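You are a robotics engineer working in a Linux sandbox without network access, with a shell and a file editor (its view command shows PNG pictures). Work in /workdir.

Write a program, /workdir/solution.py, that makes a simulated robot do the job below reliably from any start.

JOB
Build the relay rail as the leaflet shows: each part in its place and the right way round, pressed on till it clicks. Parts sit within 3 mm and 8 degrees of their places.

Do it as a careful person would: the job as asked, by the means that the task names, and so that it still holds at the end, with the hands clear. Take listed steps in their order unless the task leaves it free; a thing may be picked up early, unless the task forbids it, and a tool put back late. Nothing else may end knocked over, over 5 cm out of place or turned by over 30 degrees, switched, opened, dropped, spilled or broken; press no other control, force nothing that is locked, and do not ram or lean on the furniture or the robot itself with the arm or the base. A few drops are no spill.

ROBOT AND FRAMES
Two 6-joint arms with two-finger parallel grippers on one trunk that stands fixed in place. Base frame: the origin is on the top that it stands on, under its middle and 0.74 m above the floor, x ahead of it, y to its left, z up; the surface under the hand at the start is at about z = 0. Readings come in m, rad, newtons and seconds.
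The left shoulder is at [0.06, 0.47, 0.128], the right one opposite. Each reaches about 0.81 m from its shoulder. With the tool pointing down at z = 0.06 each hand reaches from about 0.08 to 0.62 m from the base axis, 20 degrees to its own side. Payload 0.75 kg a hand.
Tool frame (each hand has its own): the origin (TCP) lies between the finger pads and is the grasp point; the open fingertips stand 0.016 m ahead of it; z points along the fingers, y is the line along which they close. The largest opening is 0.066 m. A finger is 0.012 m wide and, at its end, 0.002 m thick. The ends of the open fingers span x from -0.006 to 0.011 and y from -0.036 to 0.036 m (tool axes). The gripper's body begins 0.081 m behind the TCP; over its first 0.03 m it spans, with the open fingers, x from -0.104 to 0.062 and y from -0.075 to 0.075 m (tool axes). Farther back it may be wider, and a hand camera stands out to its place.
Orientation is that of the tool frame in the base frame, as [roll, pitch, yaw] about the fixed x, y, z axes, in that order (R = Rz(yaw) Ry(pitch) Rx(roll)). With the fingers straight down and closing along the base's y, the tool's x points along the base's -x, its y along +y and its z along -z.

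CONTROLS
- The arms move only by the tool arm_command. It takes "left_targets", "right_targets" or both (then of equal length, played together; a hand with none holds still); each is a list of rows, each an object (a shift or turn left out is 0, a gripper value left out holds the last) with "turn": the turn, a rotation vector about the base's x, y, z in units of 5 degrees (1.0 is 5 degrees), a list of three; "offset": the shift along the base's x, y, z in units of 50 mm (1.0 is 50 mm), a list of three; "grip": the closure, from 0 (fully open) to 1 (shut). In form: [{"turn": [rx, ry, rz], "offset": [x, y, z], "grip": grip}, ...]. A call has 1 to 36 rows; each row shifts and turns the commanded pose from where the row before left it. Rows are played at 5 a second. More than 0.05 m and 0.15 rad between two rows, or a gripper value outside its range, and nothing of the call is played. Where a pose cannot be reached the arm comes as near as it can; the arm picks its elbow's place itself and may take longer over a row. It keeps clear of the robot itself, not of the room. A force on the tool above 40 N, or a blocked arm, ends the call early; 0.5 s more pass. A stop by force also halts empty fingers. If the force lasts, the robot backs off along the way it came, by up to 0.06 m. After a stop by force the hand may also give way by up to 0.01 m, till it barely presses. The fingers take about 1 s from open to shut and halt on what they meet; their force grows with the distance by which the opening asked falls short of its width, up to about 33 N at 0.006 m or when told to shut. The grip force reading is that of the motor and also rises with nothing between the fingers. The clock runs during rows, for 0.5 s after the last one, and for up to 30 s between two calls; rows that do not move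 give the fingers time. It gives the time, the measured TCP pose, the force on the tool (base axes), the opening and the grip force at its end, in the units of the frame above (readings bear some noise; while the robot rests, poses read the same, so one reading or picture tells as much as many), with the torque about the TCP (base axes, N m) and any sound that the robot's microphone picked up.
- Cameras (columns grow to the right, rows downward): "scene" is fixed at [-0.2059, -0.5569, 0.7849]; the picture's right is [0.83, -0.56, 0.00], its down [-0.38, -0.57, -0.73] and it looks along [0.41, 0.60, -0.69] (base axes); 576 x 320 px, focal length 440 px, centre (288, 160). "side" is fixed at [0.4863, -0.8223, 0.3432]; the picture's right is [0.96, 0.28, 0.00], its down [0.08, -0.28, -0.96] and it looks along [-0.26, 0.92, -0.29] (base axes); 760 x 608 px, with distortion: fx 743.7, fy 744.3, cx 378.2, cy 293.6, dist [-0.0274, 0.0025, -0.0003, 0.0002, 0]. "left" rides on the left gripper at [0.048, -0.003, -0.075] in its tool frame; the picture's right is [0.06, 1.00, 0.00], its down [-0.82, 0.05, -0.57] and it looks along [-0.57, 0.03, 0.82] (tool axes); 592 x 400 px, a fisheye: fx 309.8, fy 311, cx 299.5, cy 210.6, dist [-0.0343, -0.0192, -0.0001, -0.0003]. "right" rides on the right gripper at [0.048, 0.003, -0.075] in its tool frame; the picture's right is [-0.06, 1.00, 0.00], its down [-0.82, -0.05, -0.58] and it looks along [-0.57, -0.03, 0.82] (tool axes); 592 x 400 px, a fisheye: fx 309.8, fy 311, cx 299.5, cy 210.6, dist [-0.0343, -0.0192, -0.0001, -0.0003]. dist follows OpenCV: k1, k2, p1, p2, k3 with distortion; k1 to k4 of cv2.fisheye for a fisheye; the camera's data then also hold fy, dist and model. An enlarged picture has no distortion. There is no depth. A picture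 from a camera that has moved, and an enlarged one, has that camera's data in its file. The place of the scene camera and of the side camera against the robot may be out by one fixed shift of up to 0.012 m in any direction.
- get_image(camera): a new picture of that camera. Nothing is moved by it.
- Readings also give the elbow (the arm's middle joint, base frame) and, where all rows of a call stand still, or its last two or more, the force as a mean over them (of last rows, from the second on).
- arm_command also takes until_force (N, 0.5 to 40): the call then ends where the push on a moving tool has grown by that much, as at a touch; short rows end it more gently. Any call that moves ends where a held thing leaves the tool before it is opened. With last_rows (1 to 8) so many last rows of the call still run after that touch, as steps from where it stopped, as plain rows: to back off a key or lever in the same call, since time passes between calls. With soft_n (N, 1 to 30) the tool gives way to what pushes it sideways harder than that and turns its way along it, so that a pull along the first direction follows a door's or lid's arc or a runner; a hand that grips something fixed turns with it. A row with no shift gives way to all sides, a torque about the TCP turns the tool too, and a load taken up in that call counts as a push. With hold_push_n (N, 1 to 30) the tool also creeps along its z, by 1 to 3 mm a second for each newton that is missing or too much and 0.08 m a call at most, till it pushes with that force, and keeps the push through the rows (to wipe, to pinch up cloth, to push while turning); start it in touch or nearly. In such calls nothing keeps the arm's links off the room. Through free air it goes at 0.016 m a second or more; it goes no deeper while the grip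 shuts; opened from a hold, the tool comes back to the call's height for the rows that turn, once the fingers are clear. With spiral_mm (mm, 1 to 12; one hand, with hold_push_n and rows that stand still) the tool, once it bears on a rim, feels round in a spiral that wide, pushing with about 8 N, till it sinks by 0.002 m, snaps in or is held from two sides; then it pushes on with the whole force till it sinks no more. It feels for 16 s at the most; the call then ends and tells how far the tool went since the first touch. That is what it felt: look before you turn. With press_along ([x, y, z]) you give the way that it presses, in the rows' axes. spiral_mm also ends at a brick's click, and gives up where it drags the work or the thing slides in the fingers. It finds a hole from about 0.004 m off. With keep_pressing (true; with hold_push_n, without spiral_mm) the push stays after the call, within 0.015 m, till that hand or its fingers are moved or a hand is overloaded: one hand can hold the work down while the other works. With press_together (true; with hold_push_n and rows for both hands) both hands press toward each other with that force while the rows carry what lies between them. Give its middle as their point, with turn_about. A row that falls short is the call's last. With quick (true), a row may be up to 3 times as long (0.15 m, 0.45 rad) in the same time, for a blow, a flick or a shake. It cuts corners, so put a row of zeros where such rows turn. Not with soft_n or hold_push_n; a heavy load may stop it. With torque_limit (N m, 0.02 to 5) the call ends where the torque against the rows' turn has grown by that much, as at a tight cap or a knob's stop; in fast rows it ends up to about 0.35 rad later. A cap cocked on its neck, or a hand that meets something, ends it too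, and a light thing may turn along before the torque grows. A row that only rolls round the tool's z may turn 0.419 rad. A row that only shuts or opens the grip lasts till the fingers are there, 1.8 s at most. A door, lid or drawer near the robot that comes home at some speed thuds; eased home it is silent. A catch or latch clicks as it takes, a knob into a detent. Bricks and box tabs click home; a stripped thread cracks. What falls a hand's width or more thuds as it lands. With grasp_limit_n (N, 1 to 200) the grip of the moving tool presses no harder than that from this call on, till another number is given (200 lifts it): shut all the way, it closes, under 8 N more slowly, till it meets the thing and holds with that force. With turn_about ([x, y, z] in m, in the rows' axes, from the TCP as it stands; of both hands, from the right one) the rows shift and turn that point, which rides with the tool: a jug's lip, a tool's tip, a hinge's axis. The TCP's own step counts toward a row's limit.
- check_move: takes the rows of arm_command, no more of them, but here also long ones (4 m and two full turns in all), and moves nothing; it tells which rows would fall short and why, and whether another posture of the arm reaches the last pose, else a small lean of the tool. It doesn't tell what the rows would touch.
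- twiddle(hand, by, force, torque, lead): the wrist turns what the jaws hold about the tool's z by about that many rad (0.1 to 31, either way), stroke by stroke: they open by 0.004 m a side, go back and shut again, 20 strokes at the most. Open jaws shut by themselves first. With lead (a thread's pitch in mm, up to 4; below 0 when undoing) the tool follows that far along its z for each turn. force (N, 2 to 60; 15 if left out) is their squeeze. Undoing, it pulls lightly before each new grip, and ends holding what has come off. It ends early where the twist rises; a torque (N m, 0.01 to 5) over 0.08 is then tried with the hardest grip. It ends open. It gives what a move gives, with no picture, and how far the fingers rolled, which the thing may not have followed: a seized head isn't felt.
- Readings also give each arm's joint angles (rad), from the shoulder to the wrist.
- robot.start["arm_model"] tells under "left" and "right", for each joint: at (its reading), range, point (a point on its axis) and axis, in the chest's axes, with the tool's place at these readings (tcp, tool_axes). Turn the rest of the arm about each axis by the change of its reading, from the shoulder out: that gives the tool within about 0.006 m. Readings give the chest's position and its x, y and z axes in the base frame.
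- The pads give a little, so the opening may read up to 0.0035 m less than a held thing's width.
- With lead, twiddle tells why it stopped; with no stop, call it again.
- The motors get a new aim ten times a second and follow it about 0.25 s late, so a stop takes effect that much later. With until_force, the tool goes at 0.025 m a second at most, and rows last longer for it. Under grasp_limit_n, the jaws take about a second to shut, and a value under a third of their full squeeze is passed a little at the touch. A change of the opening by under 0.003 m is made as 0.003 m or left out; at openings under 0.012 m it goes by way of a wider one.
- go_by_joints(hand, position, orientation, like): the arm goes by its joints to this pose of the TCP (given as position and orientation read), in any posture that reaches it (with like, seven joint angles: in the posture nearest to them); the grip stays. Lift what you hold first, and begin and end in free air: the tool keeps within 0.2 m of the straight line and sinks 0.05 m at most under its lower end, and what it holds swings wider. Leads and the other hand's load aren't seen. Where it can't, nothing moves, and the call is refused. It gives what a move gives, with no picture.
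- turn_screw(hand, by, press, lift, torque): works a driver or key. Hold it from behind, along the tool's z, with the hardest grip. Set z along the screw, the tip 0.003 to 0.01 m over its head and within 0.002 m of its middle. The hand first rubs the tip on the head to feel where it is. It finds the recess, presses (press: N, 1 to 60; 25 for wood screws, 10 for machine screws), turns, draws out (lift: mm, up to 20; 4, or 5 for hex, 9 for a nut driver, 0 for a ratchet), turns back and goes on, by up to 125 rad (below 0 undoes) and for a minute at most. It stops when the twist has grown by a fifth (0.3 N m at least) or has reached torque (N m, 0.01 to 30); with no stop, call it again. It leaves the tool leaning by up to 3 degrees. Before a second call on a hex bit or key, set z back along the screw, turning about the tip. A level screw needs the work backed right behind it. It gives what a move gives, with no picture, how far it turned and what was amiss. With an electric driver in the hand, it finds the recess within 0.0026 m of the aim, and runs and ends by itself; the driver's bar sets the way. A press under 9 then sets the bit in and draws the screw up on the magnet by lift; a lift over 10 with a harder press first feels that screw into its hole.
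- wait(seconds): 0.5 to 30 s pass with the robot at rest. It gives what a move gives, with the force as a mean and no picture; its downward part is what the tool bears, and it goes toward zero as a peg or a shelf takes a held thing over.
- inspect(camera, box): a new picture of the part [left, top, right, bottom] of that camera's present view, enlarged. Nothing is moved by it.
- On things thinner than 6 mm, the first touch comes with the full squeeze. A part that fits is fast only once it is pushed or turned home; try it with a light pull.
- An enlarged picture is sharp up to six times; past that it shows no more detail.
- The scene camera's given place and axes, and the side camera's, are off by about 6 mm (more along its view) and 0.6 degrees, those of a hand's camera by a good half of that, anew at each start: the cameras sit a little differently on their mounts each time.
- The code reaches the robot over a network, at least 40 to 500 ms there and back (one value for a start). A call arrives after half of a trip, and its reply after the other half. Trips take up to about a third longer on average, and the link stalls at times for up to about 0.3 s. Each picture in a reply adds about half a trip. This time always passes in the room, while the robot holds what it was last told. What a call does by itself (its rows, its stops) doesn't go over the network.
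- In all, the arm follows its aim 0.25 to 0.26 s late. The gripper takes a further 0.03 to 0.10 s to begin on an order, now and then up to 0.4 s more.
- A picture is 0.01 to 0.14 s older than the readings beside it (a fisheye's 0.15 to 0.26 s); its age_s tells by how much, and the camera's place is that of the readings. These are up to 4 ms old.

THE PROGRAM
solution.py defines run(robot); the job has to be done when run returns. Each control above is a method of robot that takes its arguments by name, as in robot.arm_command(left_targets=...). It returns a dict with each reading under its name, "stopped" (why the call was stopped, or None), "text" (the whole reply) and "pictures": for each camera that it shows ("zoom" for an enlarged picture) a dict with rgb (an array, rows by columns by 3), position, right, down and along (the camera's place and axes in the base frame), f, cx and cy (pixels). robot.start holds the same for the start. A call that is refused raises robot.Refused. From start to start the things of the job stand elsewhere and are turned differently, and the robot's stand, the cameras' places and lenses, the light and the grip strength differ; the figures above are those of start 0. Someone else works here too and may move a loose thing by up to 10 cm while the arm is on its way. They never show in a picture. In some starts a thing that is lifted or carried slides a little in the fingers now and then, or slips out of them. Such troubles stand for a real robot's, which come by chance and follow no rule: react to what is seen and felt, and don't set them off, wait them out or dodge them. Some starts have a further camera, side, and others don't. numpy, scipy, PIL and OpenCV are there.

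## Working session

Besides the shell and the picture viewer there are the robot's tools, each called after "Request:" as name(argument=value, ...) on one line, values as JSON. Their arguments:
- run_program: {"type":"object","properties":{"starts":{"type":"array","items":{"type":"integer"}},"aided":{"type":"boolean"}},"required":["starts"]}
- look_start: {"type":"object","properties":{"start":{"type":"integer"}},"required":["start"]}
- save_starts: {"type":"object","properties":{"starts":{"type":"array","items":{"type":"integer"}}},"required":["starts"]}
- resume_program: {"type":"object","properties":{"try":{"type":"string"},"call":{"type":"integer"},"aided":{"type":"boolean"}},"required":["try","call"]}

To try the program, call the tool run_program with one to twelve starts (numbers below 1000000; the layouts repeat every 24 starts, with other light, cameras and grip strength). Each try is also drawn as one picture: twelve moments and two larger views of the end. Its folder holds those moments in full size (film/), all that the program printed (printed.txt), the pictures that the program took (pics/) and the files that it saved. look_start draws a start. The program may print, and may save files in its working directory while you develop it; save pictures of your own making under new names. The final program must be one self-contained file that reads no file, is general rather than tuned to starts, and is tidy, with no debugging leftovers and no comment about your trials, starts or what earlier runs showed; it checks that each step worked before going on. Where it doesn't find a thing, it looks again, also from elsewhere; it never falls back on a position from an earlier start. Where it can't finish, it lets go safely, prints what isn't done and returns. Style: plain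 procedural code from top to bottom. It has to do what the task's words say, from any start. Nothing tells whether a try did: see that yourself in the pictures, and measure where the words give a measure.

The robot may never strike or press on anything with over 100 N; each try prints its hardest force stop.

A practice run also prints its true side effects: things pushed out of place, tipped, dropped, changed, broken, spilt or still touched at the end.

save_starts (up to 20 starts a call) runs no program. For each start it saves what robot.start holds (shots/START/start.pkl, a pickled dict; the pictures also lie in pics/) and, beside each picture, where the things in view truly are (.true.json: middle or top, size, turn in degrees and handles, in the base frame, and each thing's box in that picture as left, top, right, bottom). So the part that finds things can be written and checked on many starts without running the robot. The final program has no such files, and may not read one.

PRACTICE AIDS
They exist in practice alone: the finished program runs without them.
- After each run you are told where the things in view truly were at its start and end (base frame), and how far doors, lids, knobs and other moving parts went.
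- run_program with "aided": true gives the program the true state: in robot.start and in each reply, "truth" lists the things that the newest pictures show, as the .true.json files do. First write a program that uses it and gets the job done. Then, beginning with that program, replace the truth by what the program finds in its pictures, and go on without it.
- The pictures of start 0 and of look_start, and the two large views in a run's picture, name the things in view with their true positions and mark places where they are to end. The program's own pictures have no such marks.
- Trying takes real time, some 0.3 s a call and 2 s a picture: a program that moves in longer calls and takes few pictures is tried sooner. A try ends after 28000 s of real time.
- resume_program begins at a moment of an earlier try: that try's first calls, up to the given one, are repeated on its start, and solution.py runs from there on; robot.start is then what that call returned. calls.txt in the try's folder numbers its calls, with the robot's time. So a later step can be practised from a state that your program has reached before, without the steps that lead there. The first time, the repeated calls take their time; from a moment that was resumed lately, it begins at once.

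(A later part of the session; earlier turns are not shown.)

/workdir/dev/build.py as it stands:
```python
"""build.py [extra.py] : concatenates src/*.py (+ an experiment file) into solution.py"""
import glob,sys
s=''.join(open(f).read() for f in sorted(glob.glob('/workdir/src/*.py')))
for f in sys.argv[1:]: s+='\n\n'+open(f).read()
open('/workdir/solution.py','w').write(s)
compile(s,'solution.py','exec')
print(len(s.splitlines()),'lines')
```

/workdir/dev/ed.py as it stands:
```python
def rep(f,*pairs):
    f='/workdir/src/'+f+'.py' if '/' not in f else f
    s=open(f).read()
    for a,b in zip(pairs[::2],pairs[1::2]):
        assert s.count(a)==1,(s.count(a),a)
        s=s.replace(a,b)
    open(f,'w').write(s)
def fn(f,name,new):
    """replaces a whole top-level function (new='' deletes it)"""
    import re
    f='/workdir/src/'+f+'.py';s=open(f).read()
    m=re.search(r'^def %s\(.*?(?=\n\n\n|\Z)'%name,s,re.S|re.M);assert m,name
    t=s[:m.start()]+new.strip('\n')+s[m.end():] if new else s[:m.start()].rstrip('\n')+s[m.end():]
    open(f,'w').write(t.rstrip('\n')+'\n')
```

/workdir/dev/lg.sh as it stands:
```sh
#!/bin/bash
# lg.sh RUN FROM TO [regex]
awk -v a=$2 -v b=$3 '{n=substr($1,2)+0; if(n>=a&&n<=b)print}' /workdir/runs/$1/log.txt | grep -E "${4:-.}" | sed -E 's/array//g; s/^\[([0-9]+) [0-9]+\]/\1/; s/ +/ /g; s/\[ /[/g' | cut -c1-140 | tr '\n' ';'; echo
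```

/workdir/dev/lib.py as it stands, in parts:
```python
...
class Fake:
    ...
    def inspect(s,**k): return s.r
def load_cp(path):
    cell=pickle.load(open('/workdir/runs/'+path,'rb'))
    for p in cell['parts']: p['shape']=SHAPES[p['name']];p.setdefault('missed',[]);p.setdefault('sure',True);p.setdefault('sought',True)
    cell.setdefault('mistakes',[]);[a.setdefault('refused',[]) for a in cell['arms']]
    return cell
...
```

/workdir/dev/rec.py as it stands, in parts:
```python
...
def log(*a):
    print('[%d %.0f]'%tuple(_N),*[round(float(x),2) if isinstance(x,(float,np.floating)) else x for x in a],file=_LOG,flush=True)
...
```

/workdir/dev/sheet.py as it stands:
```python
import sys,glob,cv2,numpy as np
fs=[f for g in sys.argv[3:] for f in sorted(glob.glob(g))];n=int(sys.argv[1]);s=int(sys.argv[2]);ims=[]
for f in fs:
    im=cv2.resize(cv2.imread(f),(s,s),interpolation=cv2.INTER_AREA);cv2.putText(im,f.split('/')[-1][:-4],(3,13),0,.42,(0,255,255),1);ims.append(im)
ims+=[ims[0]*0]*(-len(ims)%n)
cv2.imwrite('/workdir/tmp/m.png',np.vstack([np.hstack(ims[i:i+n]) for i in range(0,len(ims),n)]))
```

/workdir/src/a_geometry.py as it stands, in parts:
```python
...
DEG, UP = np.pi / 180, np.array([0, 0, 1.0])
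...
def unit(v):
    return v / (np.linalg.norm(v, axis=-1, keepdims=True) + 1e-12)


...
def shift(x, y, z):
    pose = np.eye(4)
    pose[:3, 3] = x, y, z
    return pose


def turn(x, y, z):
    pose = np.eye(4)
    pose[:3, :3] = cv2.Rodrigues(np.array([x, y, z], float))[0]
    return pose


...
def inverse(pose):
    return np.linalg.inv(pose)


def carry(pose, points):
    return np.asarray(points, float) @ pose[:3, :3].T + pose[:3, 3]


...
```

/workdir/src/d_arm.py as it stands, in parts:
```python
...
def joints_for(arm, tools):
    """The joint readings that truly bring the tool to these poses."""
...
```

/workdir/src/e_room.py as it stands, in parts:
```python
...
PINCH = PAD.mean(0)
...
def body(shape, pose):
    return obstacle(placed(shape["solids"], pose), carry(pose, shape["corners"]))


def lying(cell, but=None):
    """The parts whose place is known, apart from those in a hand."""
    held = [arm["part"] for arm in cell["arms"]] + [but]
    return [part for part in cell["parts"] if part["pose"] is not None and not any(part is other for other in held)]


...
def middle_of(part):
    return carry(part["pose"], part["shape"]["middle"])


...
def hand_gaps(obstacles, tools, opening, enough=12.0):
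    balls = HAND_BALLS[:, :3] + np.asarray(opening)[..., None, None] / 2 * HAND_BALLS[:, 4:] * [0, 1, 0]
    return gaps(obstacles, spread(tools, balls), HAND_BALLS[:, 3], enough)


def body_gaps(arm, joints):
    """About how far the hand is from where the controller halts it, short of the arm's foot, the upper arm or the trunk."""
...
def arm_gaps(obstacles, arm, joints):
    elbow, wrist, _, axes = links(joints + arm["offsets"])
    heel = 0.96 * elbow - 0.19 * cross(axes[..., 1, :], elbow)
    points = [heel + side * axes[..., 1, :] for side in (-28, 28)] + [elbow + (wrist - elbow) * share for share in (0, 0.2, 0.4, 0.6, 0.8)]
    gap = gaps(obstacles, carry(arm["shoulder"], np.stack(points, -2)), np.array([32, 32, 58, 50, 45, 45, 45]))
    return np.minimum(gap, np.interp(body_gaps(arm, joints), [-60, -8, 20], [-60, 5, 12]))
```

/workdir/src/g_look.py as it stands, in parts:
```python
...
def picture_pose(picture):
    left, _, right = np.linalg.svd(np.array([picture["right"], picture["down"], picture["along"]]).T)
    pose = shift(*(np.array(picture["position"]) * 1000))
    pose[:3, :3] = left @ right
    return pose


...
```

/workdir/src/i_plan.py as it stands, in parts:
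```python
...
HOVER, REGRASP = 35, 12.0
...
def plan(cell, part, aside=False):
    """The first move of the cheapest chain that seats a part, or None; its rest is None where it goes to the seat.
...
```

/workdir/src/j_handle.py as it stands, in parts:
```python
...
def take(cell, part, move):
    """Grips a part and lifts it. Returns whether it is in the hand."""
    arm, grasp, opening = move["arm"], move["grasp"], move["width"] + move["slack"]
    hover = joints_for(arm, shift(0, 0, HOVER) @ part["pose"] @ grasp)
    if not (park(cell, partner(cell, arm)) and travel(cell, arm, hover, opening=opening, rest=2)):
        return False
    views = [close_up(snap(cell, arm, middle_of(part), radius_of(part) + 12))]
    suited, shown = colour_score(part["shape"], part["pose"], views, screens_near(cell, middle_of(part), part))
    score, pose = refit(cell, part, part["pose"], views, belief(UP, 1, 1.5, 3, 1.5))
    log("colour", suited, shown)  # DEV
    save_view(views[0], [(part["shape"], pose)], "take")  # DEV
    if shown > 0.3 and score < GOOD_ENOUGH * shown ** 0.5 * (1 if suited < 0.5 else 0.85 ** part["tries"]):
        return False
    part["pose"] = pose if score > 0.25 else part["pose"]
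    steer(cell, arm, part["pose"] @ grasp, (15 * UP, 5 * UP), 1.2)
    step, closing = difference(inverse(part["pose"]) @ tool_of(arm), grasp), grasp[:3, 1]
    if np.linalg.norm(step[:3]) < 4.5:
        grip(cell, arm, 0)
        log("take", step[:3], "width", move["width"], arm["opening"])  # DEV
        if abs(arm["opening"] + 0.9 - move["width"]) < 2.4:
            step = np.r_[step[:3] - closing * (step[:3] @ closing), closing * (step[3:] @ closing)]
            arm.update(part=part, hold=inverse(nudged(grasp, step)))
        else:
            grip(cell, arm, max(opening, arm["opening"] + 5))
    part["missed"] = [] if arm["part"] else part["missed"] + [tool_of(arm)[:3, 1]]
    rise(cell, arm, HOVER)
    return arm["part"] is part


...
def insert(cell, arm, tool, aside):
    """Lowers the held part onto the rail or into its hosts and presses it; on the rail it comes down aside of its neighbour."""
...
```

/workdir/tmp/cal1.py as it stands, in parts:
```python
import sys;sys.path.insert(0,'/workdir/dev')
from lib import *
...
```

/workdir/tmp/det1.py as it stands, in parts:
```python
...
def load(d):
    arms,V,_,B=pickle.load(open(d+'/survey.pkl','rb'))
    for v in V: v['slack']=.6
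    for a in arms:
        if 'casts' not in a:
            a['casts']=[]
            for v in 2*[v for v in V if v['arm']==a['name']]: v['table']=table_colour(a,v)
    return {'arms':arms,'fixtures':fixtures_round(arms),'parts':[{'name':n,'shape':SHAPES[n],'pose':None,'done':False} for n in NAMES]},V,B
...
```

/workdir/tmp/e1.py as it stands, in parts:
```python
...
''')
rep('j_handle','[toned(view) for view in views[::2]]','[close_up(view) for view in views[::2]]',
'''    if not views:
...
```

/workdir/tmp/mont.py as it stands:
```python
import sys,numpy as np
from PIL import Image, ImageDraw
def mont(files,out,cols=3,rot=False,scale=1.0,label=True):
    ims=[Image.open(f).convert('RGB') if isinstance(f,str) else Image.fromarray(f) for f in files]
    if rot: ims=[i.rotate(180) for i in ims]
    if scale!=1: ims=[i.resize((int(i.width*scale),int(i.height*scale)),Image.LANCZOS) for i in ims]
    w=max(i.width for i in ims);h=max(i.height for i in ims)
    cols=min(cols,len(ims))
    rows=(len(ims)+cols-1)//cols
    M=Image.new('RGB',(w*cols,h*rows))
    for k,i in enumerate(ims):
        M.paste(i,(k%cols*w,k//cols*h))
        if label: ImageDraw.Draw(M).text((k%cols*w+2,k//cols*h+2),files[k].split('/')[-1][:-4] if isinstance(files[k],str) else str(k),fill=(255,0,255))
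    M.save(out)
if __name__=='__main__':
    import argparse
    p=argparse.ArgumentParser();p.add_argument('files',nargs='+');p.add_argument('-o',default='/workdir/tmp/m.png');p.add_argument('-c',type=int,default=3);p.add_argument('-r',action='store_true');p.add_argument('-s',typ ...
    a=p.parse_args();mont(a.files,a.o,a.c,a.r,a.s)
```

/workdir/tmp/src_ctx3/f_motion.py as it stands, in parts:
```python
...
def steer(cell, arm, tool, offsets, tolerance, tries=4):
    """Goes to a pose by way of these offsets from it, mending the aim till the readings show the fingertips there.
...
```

View /workdir/tmp/m.png

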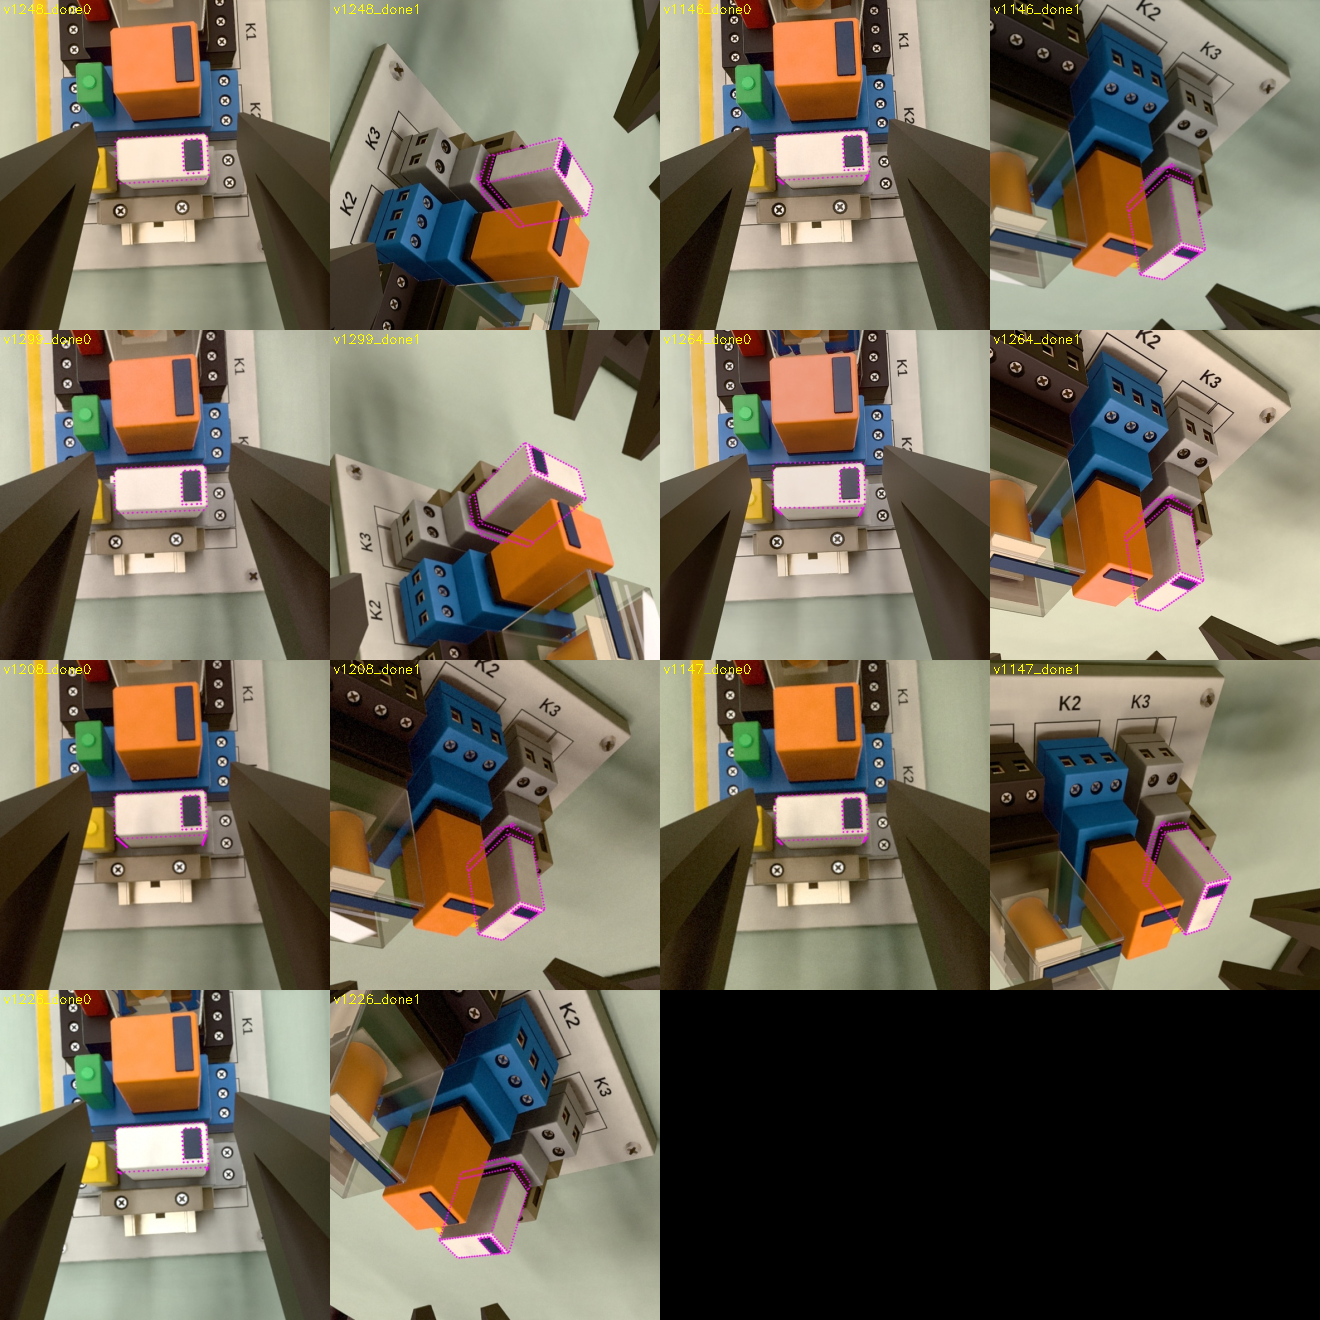

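```bash
cd /workdir && ls runs/027_start39/*.pkl | grep -v cp; dev/lg.sh 027_start39 1100 1150 'PLAN|take|steer|route|REPLY|measure|colour'; echo; dev/lg.sh 027_start46 395 462 'PLAN|take|steer|route|REPLY|measure|colour'; echo; dev/lg.sh 027_start40 460 510 'PLAN|take|steer|route|REPLY|measure|colour'
```

```text
1106 measure clear relay 0.61 [0.1 -0.4 0.8 0.2 0.7 0.1] gap [-0.15] [0.95 -0.32 -0. ];1106 PLAN clear relay 1 ('right', 13, True, ([0. , 0. , 44.5]), ([-0.77, 0. , -0.64]));1108 colour 0.92 1;1109 steer 0 [-0.7 0.8 10.5];1117 measure clear relay 0.69 [0.2 0. 0.3 0.1 -0.5 0.2] gap [0.25] [0.95 -0.32 -0.01];1117 PLAN clear relay 2 ('right', 21, True, ([0. , 0. , 44.5]), ([-0.77, 0. , -0.64]));1119 colour 0.96 1;1120 steer 0 [0.1 1.6 10. ];1131 measure clear relay 0.68 [0.1 -0.2 0.2 0. -0.1 0. ] gap [0.15] [0.95 -0.32 -0.01];1131 PLAN clear relay 3 ('right', 30, True, ([0. , 0. , 44.5]), ([-0.77, 0. , -0.64]));1133 colour 0.93 1;1134 steer 0 [-0.4 1.1 10.5];1149 measure clear relay 0.68 [0. 0.2 0.3 0.4 -0.2 0.1] gap [0.15] [0.95 -0.32 -0. ];1149 PLAN clear relay 4 None;

402 measure line terminal 0.66 [-0. 0.1 -0.4 -0.4 -0.3 -0. ] gap [-1.42] [-1. -0. -0.01];402 PLAN line terminal 1 ('left', 40, False, ([-6., 0., 54.]), ([0.87, 0. , -0.5 ]));404 colour 0.99 1;405 steer 0 [0.2 1. 0.4];406 steer 1 [-0.3 -0.3 2.5];407 steer 2 [-0.4 0.3 6.6];415 measure line terminal 0.67 [-0.2 0.3 0.6 0.1 -0. -0.1] gap [-1.49] [-1. -0. -0.01];415 PLAN line terminal 2 ('left', 48, True, ([-6., 0., 54.]), ([0.77, 0. , -0.64]));417 colour 0.99 1;418 steer 0 [0.7 0.8 1. ];419 steer 1 [-1.7 0.7 0.7];420 steer 2 [-2.3 0.5 3.9];432 measure line terminal 0.7 [0. 0.4 0.6 -0. 0. -0. ] gap [-1.25] [-1. -0. -0.];432 PLAN line terminal 3 ('left', 60, True, ([-6., 0., 54.]), ([0.77, 0. , -0.64]));434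 colour 0.99 1;435 steer 0 [-0.3 0.2 0.1];436 steer 1 [-1.3 -0.9 1.6];437 steer 2 [-1.5 0.7 4.9];449 measure fuse terminal 0.73 [-0.2 -0.7 -0.1 -0.4 -0.5 0. ] gap [-0.88] [-1. -0. -0.01];461 measure line terminal 0.67 [0. -0.3 0.4 0. -0.1 -0.1] gap [-1.34] [-1. -0. -0.];461 PLAN line terminal 4 None;

467 measure fuse terminal 0.77 [-0.8 0. -1.6 -0. -0.8 -0.1] gap [-1.82] [1. 0.01 0. ];467 PLAN fuse terminal 1 ('left', 39, False, ([7. , 0. , 39.6]), ([-0.94, 0. , 0.34]));470 colour 0.99 1;471 steer 0 [-2.5 -1.6 -3.2];472 steer 1 [2.3 1.4 3.5];480 measure fuse terminal 0.76 [0.1 -0.5 -0.1 -0.1 0.2 -0. ] gap [-1.8] [1. -0. -0.01];480 PLAN fuse terminal 2 ('left', 51, False, ([7. , 0. , 39.6]), ([-0.94, 0. , 0.34]));482 colour 0.99 1;483 steer 0 [0.2 -0.7 0.3];484 steer 1 [-0.9 -0.2 -2.1];485 steer 2 [0.8 1.9 3.2];486 steer 3 [0.3 0.3 0.6];487 take [0.52 0.26 0.28] width 44.0 43.3;491 steer 0 [0.3 -0.4 -0.3];492 steer 1 [0.3 0.4 1.3];493 steer 2 [0.5 -0.3 0.1];509 measure fuse terminal 0.79 [-0.8 -1.2 -0.1 -0.9 -0.1 0.3] gap [-1.36] [1. 0.01 -0.01];509 PLAN fuse terminal 3 ('left', 20, False, ([3.15, 0. , 36. ]), ([-0.64, 0. , -0.77]));
```

```bash
cd /workdir && cat > tmp/b39.py <<'E'
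import sys;sys.path.insert(0,'dev')
import lib
from lib import *
def cp_before(d,n): return '%s/cp%d.pkl'%(d,max(k for k in (int(f.split('cp')[-1][:-4]) for f in glob.glob('runs/%s/cp*.pkl'%d)) if k<=n))
for d,n,k,up in(('027_start39',1115,16,25),('027_start46',413,3,6),('027_start42',953,16,0)):
    c=load_cp(cp_before(d,n));p=c['parts'][k];p['missed']=[];p['tries']=1;m=plan(c,p);T=shift(0,0,up)@p['pose']@m['grasp'];a=m['arm'];q=joints_for(a,T)
    print(d,middle_of(p),m['width'],m['slack'],'pinch',carry(T,PINCH),'z',T[:3,2],'x',T[:3,0],'y',T[:3,1],'q',q,'body',body_gaps(a,q))
    ob=[('f%d'%i,o) for i,o in enumerate(c['fixtures'])]+[(x['name'],body(x['shape'],x['pose'])) for x in lying(c)]
    print([(n,round(float(g),1)) for n,o in ob if (g:=hand_gaps([o],T,min(66,m['width']+m['slack']),25))<min(20,hand_gaps([],T,60,25))],[(n,round(float(g),1)) for n,o in ob if (g:=arm_gaps([o],a,q))<arm_gaps([],a,q)])
E
python tmp/b39.py; dev/lg.sh 027_start42 940 956 'PLAN|take|steer|route|REPLY|measure|colour'; python dev/sheet.py 4 330 'runs/027_start39/v1106*' 'runs/027_start39/v1108*'  'runs/027_start39/v1119*' 'runs/027_start46/v0402*' 'runs/027_start46/v0404*' 'runs/027_start42/v094*take*'
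```

```text
027_start39 [173.56  50.55  21.17] 34.0 14 pinch [181.09  63.7   45.95] z [-0.53 -0.45 -0.72] x [-0.19 -0.76  0.62] y [-0.82  0.47  0.32] q [0.44 0.42 1.8  0.75 1.28 0.45] body 230.55331680726977
[('clear relay', 0.9)] []
027_start46 [-223.31   74.07    6.21] 46.0 7 pinch [-234.11   92.21   17.99] z [ 0.01 -0.01 -1.  ] x [-0.51  0.86 -0.01] y [0.86 0.51 0.  ] q [-0.43  0.12  2.13 -0.02  0.86  2.17] body 68.81176811353662
[('f1', 1.2), ('line terminal', 3.7)] []
027_start42 [155.29  82.8   21.29] 34.0 7 pinch [140.54  79.33  21.  ] z [ 0.55 -0.1  -0.83] x [-0.8  -0.33 -0.5 ] y [-0.22  0.94 -0.27] q [ 0.97  0.83  1.05 -0.29  1.8   2.22] body 184.8743534184456
[('f1', 3.3), ('clear relay', 3.4)] []
944 measure clear relay 0.55 [0.3 -0.2 0.3 0.2 -0.8 0.2] gap [0.26] [0.96 -0.27 -0.02];944 PLAN clear relay 1 ('right', 17, True, ([0. , 0. , 44.5]), ([-0.87, 0. , -0.5 ]));946 colour 0.97 1;947 steer 0 [-1.8 3.7 7.1];955 measure clear relay 0.62 [2.9 2.5 -4. 15.1 3.6 -6.7] gap [0.27] [1. 0. -0.];955 PLAN clear relay 2 ('right', 27, False, ([0., 0., 29.]), ([-1., 0., 0.]));
```

View /workdir/tmp/m.png

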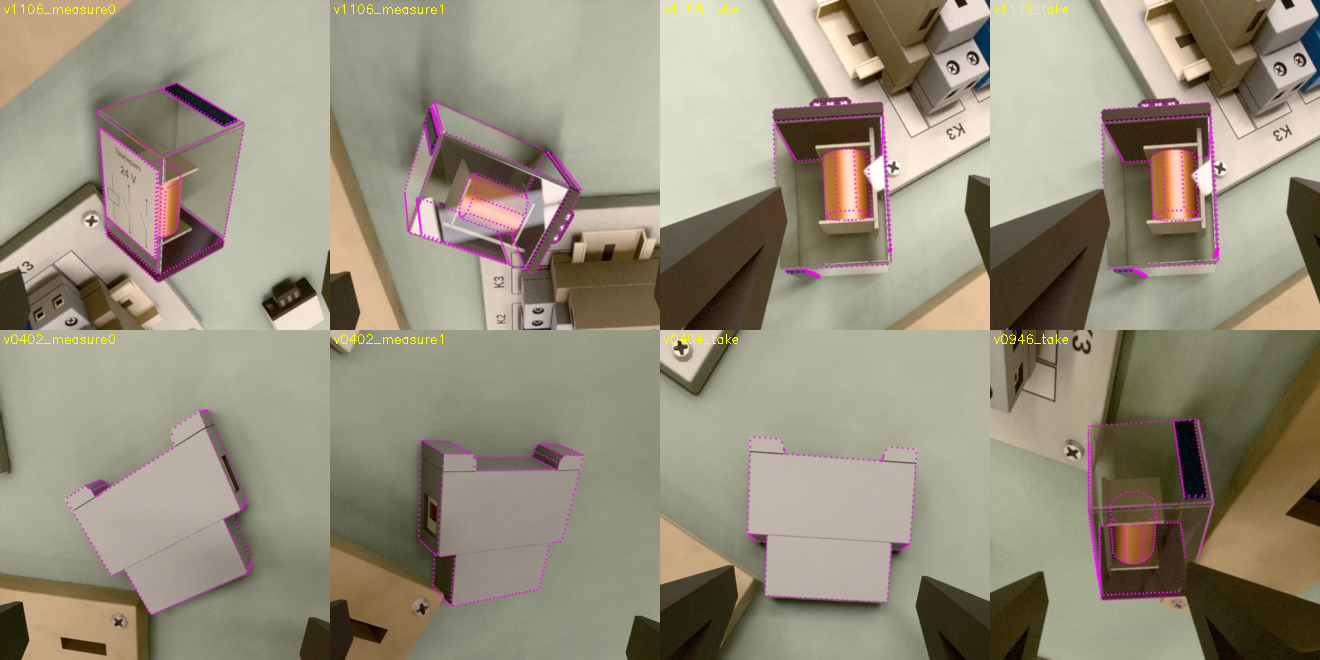

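```bash
cd /workdir && cat > tmp/drops.py <<'E'
import glob,re
for f in sorted(glob.glob('runs/02[1457]_*/log.txt')):
    L=open(f).read().split('\n');plan=take=hold=None;n=0
    for l in L:
        if ' PLAN ' in l: plan=l;hold=None
        if '] take ' in l: take=l;n+=1
        if '] hold ' in l: hold=l
        if 'left the tool' in l or 'thud' in l:
            print(f[5:16],'take#',n,re.sub(r'array|\s+',' ',plan)[:110],'|',take.split(']')[0],take.split('width')[1],'|',l.split(']')[0],'thud' in l,bool(hold))
E
python tmp/drops.py; grep -h "left the tool" runs/027_start41/log.txt | head -1 | cut -c1-400
```

```text
021_start29 take# 7 [339 756] PLAN line terminal 5 ('left', 20, True,  ([ 0., 0., 45.]),  ([ 0.87, 0. , -0.5 ])) | [346 773  46.0 45.5 | [348 778 False False
021_start29 take# 12 [479 1014] PLAN fuse terminal 1 ('right', 21, True,  ([ 3.15, 0. , 39.6 ]),  ([-0.87, 0. , -0.5 ])) | [486 1032  44.0 43.4 | [488 1036 False False
021_start43 take# 6 [264 570] PLAN line terminal 1 ('left', 23, False,  ([ 0., 0., 45.]),  ([-1., 0., -0.])) | [270 582  46.0 45.6 | [272 586 False False
021_start43 take# 19 [807 1479] PLAN blue socket 1 ('right', -1, True,  ([ 0., 0., 26.]),  ([ 0., 0., -1.])) | [813 1491  53.0 52.5 | [815 1496 False False
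024_start30 take# 12 [550 1232] PLAN power supply 1 ('right', 7, True,  ([ 0., 0., 49.]),  ([-0.5 , 0. , -0.87])) | [556 1247  45.0 44.4 | [558 1255 False False
027_start39 take# 16 [629 1181] PLAN grey socket 1 ('left', 31, False,  ([ 3.6, 0. , 30. ]),  ([-1., 0., -0.])) | [637 1199  53.0 52.4 | [638 1202 False False
027_start40 take# 3 [248 546] PLAN neutral terminal 1 ('left', 29, True,  ([-2.7, 0. , 45. ]),  ([-0.87, 0. , -0.5 ])) | [257 562  46.0 45.6 | [258 564 False False
027_start41 take# 8 [379 886] PLAN line terminal 2 ('right', 23, False,  ([-6., 0., 45.]),  ([ 0.87, 0. , -0.5 ])) | [386 904  46.0 45.4 | [388 909 False False
027_start41 take# 9 [410 957] PLAN line terminal 3 ('right', 11, True,  ([-2.7, 0. , 45. ]),  ([ 0.64, 0. , -0.77])) | [419 980  46.0 45.5 | [420 983 False False
027_start46 take# 6 [298 655] PLAN neutral terminal 1 ('left', 25, False,  ([ 2.7 , 0. , 49.05]),  ([-1., 0., -0.])) | [306 668  46.0 45.4 | [310 674 False False
027_start46 take# 7 [328 702] PLAN neutral terminal 2 ('left', 6, True,  ([-2.7, 0. , 45. ]),  ([ 0.64, 0. , -0.77])) | [335 718  46.0 45.6 | [336 721 False False
[388 909] REPLY stopped in row 6 (right hand): the held thing left the tool; the commanded pose is now the measured one []
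```

```bash
cd /workdir && python - <<'E'
import sys;sys.path.insert(0,'/workdir/dev')
from ed import *
rep('j_handle','''    hover = joints_for(arm, shift(0, 0, HOVER) @ part["pose"] @ grasp)
''','''    tool = part["pose"] @ grasp
    above = unit(UP - tool[2, 1] * tool[:3, 1])
    hover = joints_for(arm, shift(*HOVER * above) @ tool)
''','steer(cell, arm, part["pose"] @ grasp, (15 * UP, 5 * UP), 1.2)','steer(cell, arm, part["pose"] @ grasp, (15 * above, 5 * above), 1.2)')
E
ls shots | tr '\n' ' '; ls shots/3 shots/3/pics; python - <<'E'
import json,glob,pickle,cv2,numpy as np
f=glob.glob('/workdir/shots/3/pics/*scene*true.json')[0];d=json.load(open(f));print(type(d),str(d)[:500])
ims=[]
for k in range(24):
    im=pickle.load(open('/workdir/shots/%d/start.pkl'%k,'rb'))['pictures']['scene']['rgb'][0:210,250:490]
    ims.append(im[...,::-1])
cv2.imwrite('/workdir/tmp/m.png',np.vstack([np.hstack(ims[i:i+6]) for i in range(0,24,6)]))
E
```

```text
0 1 10 11 12 13 14 15 16 17 18 19 2 20 21 22 23 3 4 5 6 7 8 9 shots/3:
pics
start.pkl

shots/3/pics:
000_left.json
000_left.png
000_left.true.json
000_right.json
000_right.png
000_right.true.json
000_scene.json
000_scene.png
000_scene.true.json
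000_side.json
000_side.png
000_side.true.json
<class 'dict'> {'time_s': 0.0, 'things': [{'name': 'end stop', 'centre': [0.326, 0.256, 0.021], 'size': [0.01, 0.052, 0.042], 'yaw': -78.0, 'tilt': 0, 'foot_top_z': [0.0, 0.042], 'box': [260, 126, 273, 141]}, {'name': 'earth terminal', 'centre': [0.166, 0.334, 0.008], 'size': [0.016, 0.06, 0.056], 'yaw': 106.0, 'tilt': 90, 'foot_top_z': [0.0, 0.016], 'box': [206, 132, 228, 151]}, {'name': 'neutral terminal', 'centre': [0.418, 0.262, 0.008], 'size': [0.016, 0.06, 0.056], 'yaw': -129.0, 'tilt': 90, 'foot_top_z':
```

View /workdir/tmp/m.png

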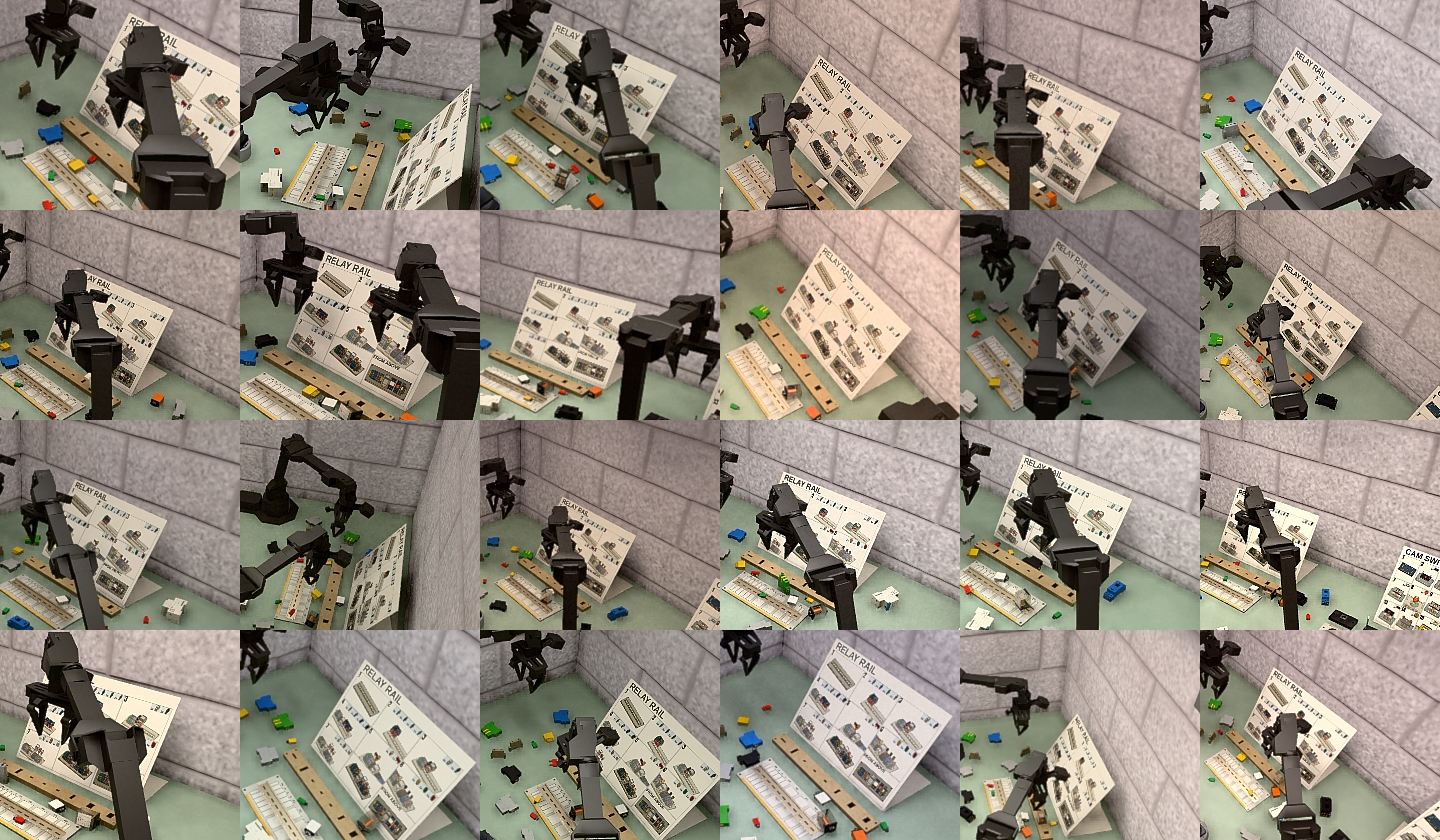

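```bash
cd /workdir && cat > tmp/x_leaf.py <<'E'
_make=make_cell;_C=[]
def make_cell(robot):
    _C.append(_make(robot));return _C[0]
_run0=run
def run(robot):
    _run0(robot);cell=_C[0]
    l,r=[a['shoulder'][:3,3] for a in cell['arms']];d=l-r;B=shift(*((l+r)/2*[1,1,0]))@turn(0,0,np.arctan2(d[1],d[0])-np.pi/2)@shift(-60,0,0)
    p=robot.start['pictures']['scene']
    for name,Q in(('leaf',np.array([[-70,252,85],[212,252,85],[212,203,0],[-70,203,0.]])),('rail',np.array([[-155,70,45],[155,70,45],[155,-70,45],[-155,-70,45.]]))):
        L=carry(inverse(B@picture_pose(p)),Q);u=L[:,:2]/L[:,2:]*p['f']+[p['cx'],p['cy']]
        b=np.clip(np.r_[u.min(0)-6,u.max(0)+6],0,[576,320,576,320])
        z=robot.inspect(camera='scene',box=[int(x) for x in b])['pictures']['zoom']
        L=carry(inverse(B@picture_pose(z)),Q);u=L[:,:2]/L[:,2:]*z['f']+[z['cx'],z['cy']]
        cv2.imwrite('z_%s.png'%name,cv2.warpPerspective(z['rgb'][...,::-1],cv2.getPerspectiveTransform(u.astype(np.float32),np.float32([[0,0],[640,0],[640,240],[0,240]])),(640,240),flags=cv2.INTER_CUBIC))
E
python dev/build.py tmp/x_leaf.py dev/rec.py && cp -r src tmp/src_028
```

```text
2151 lines
```

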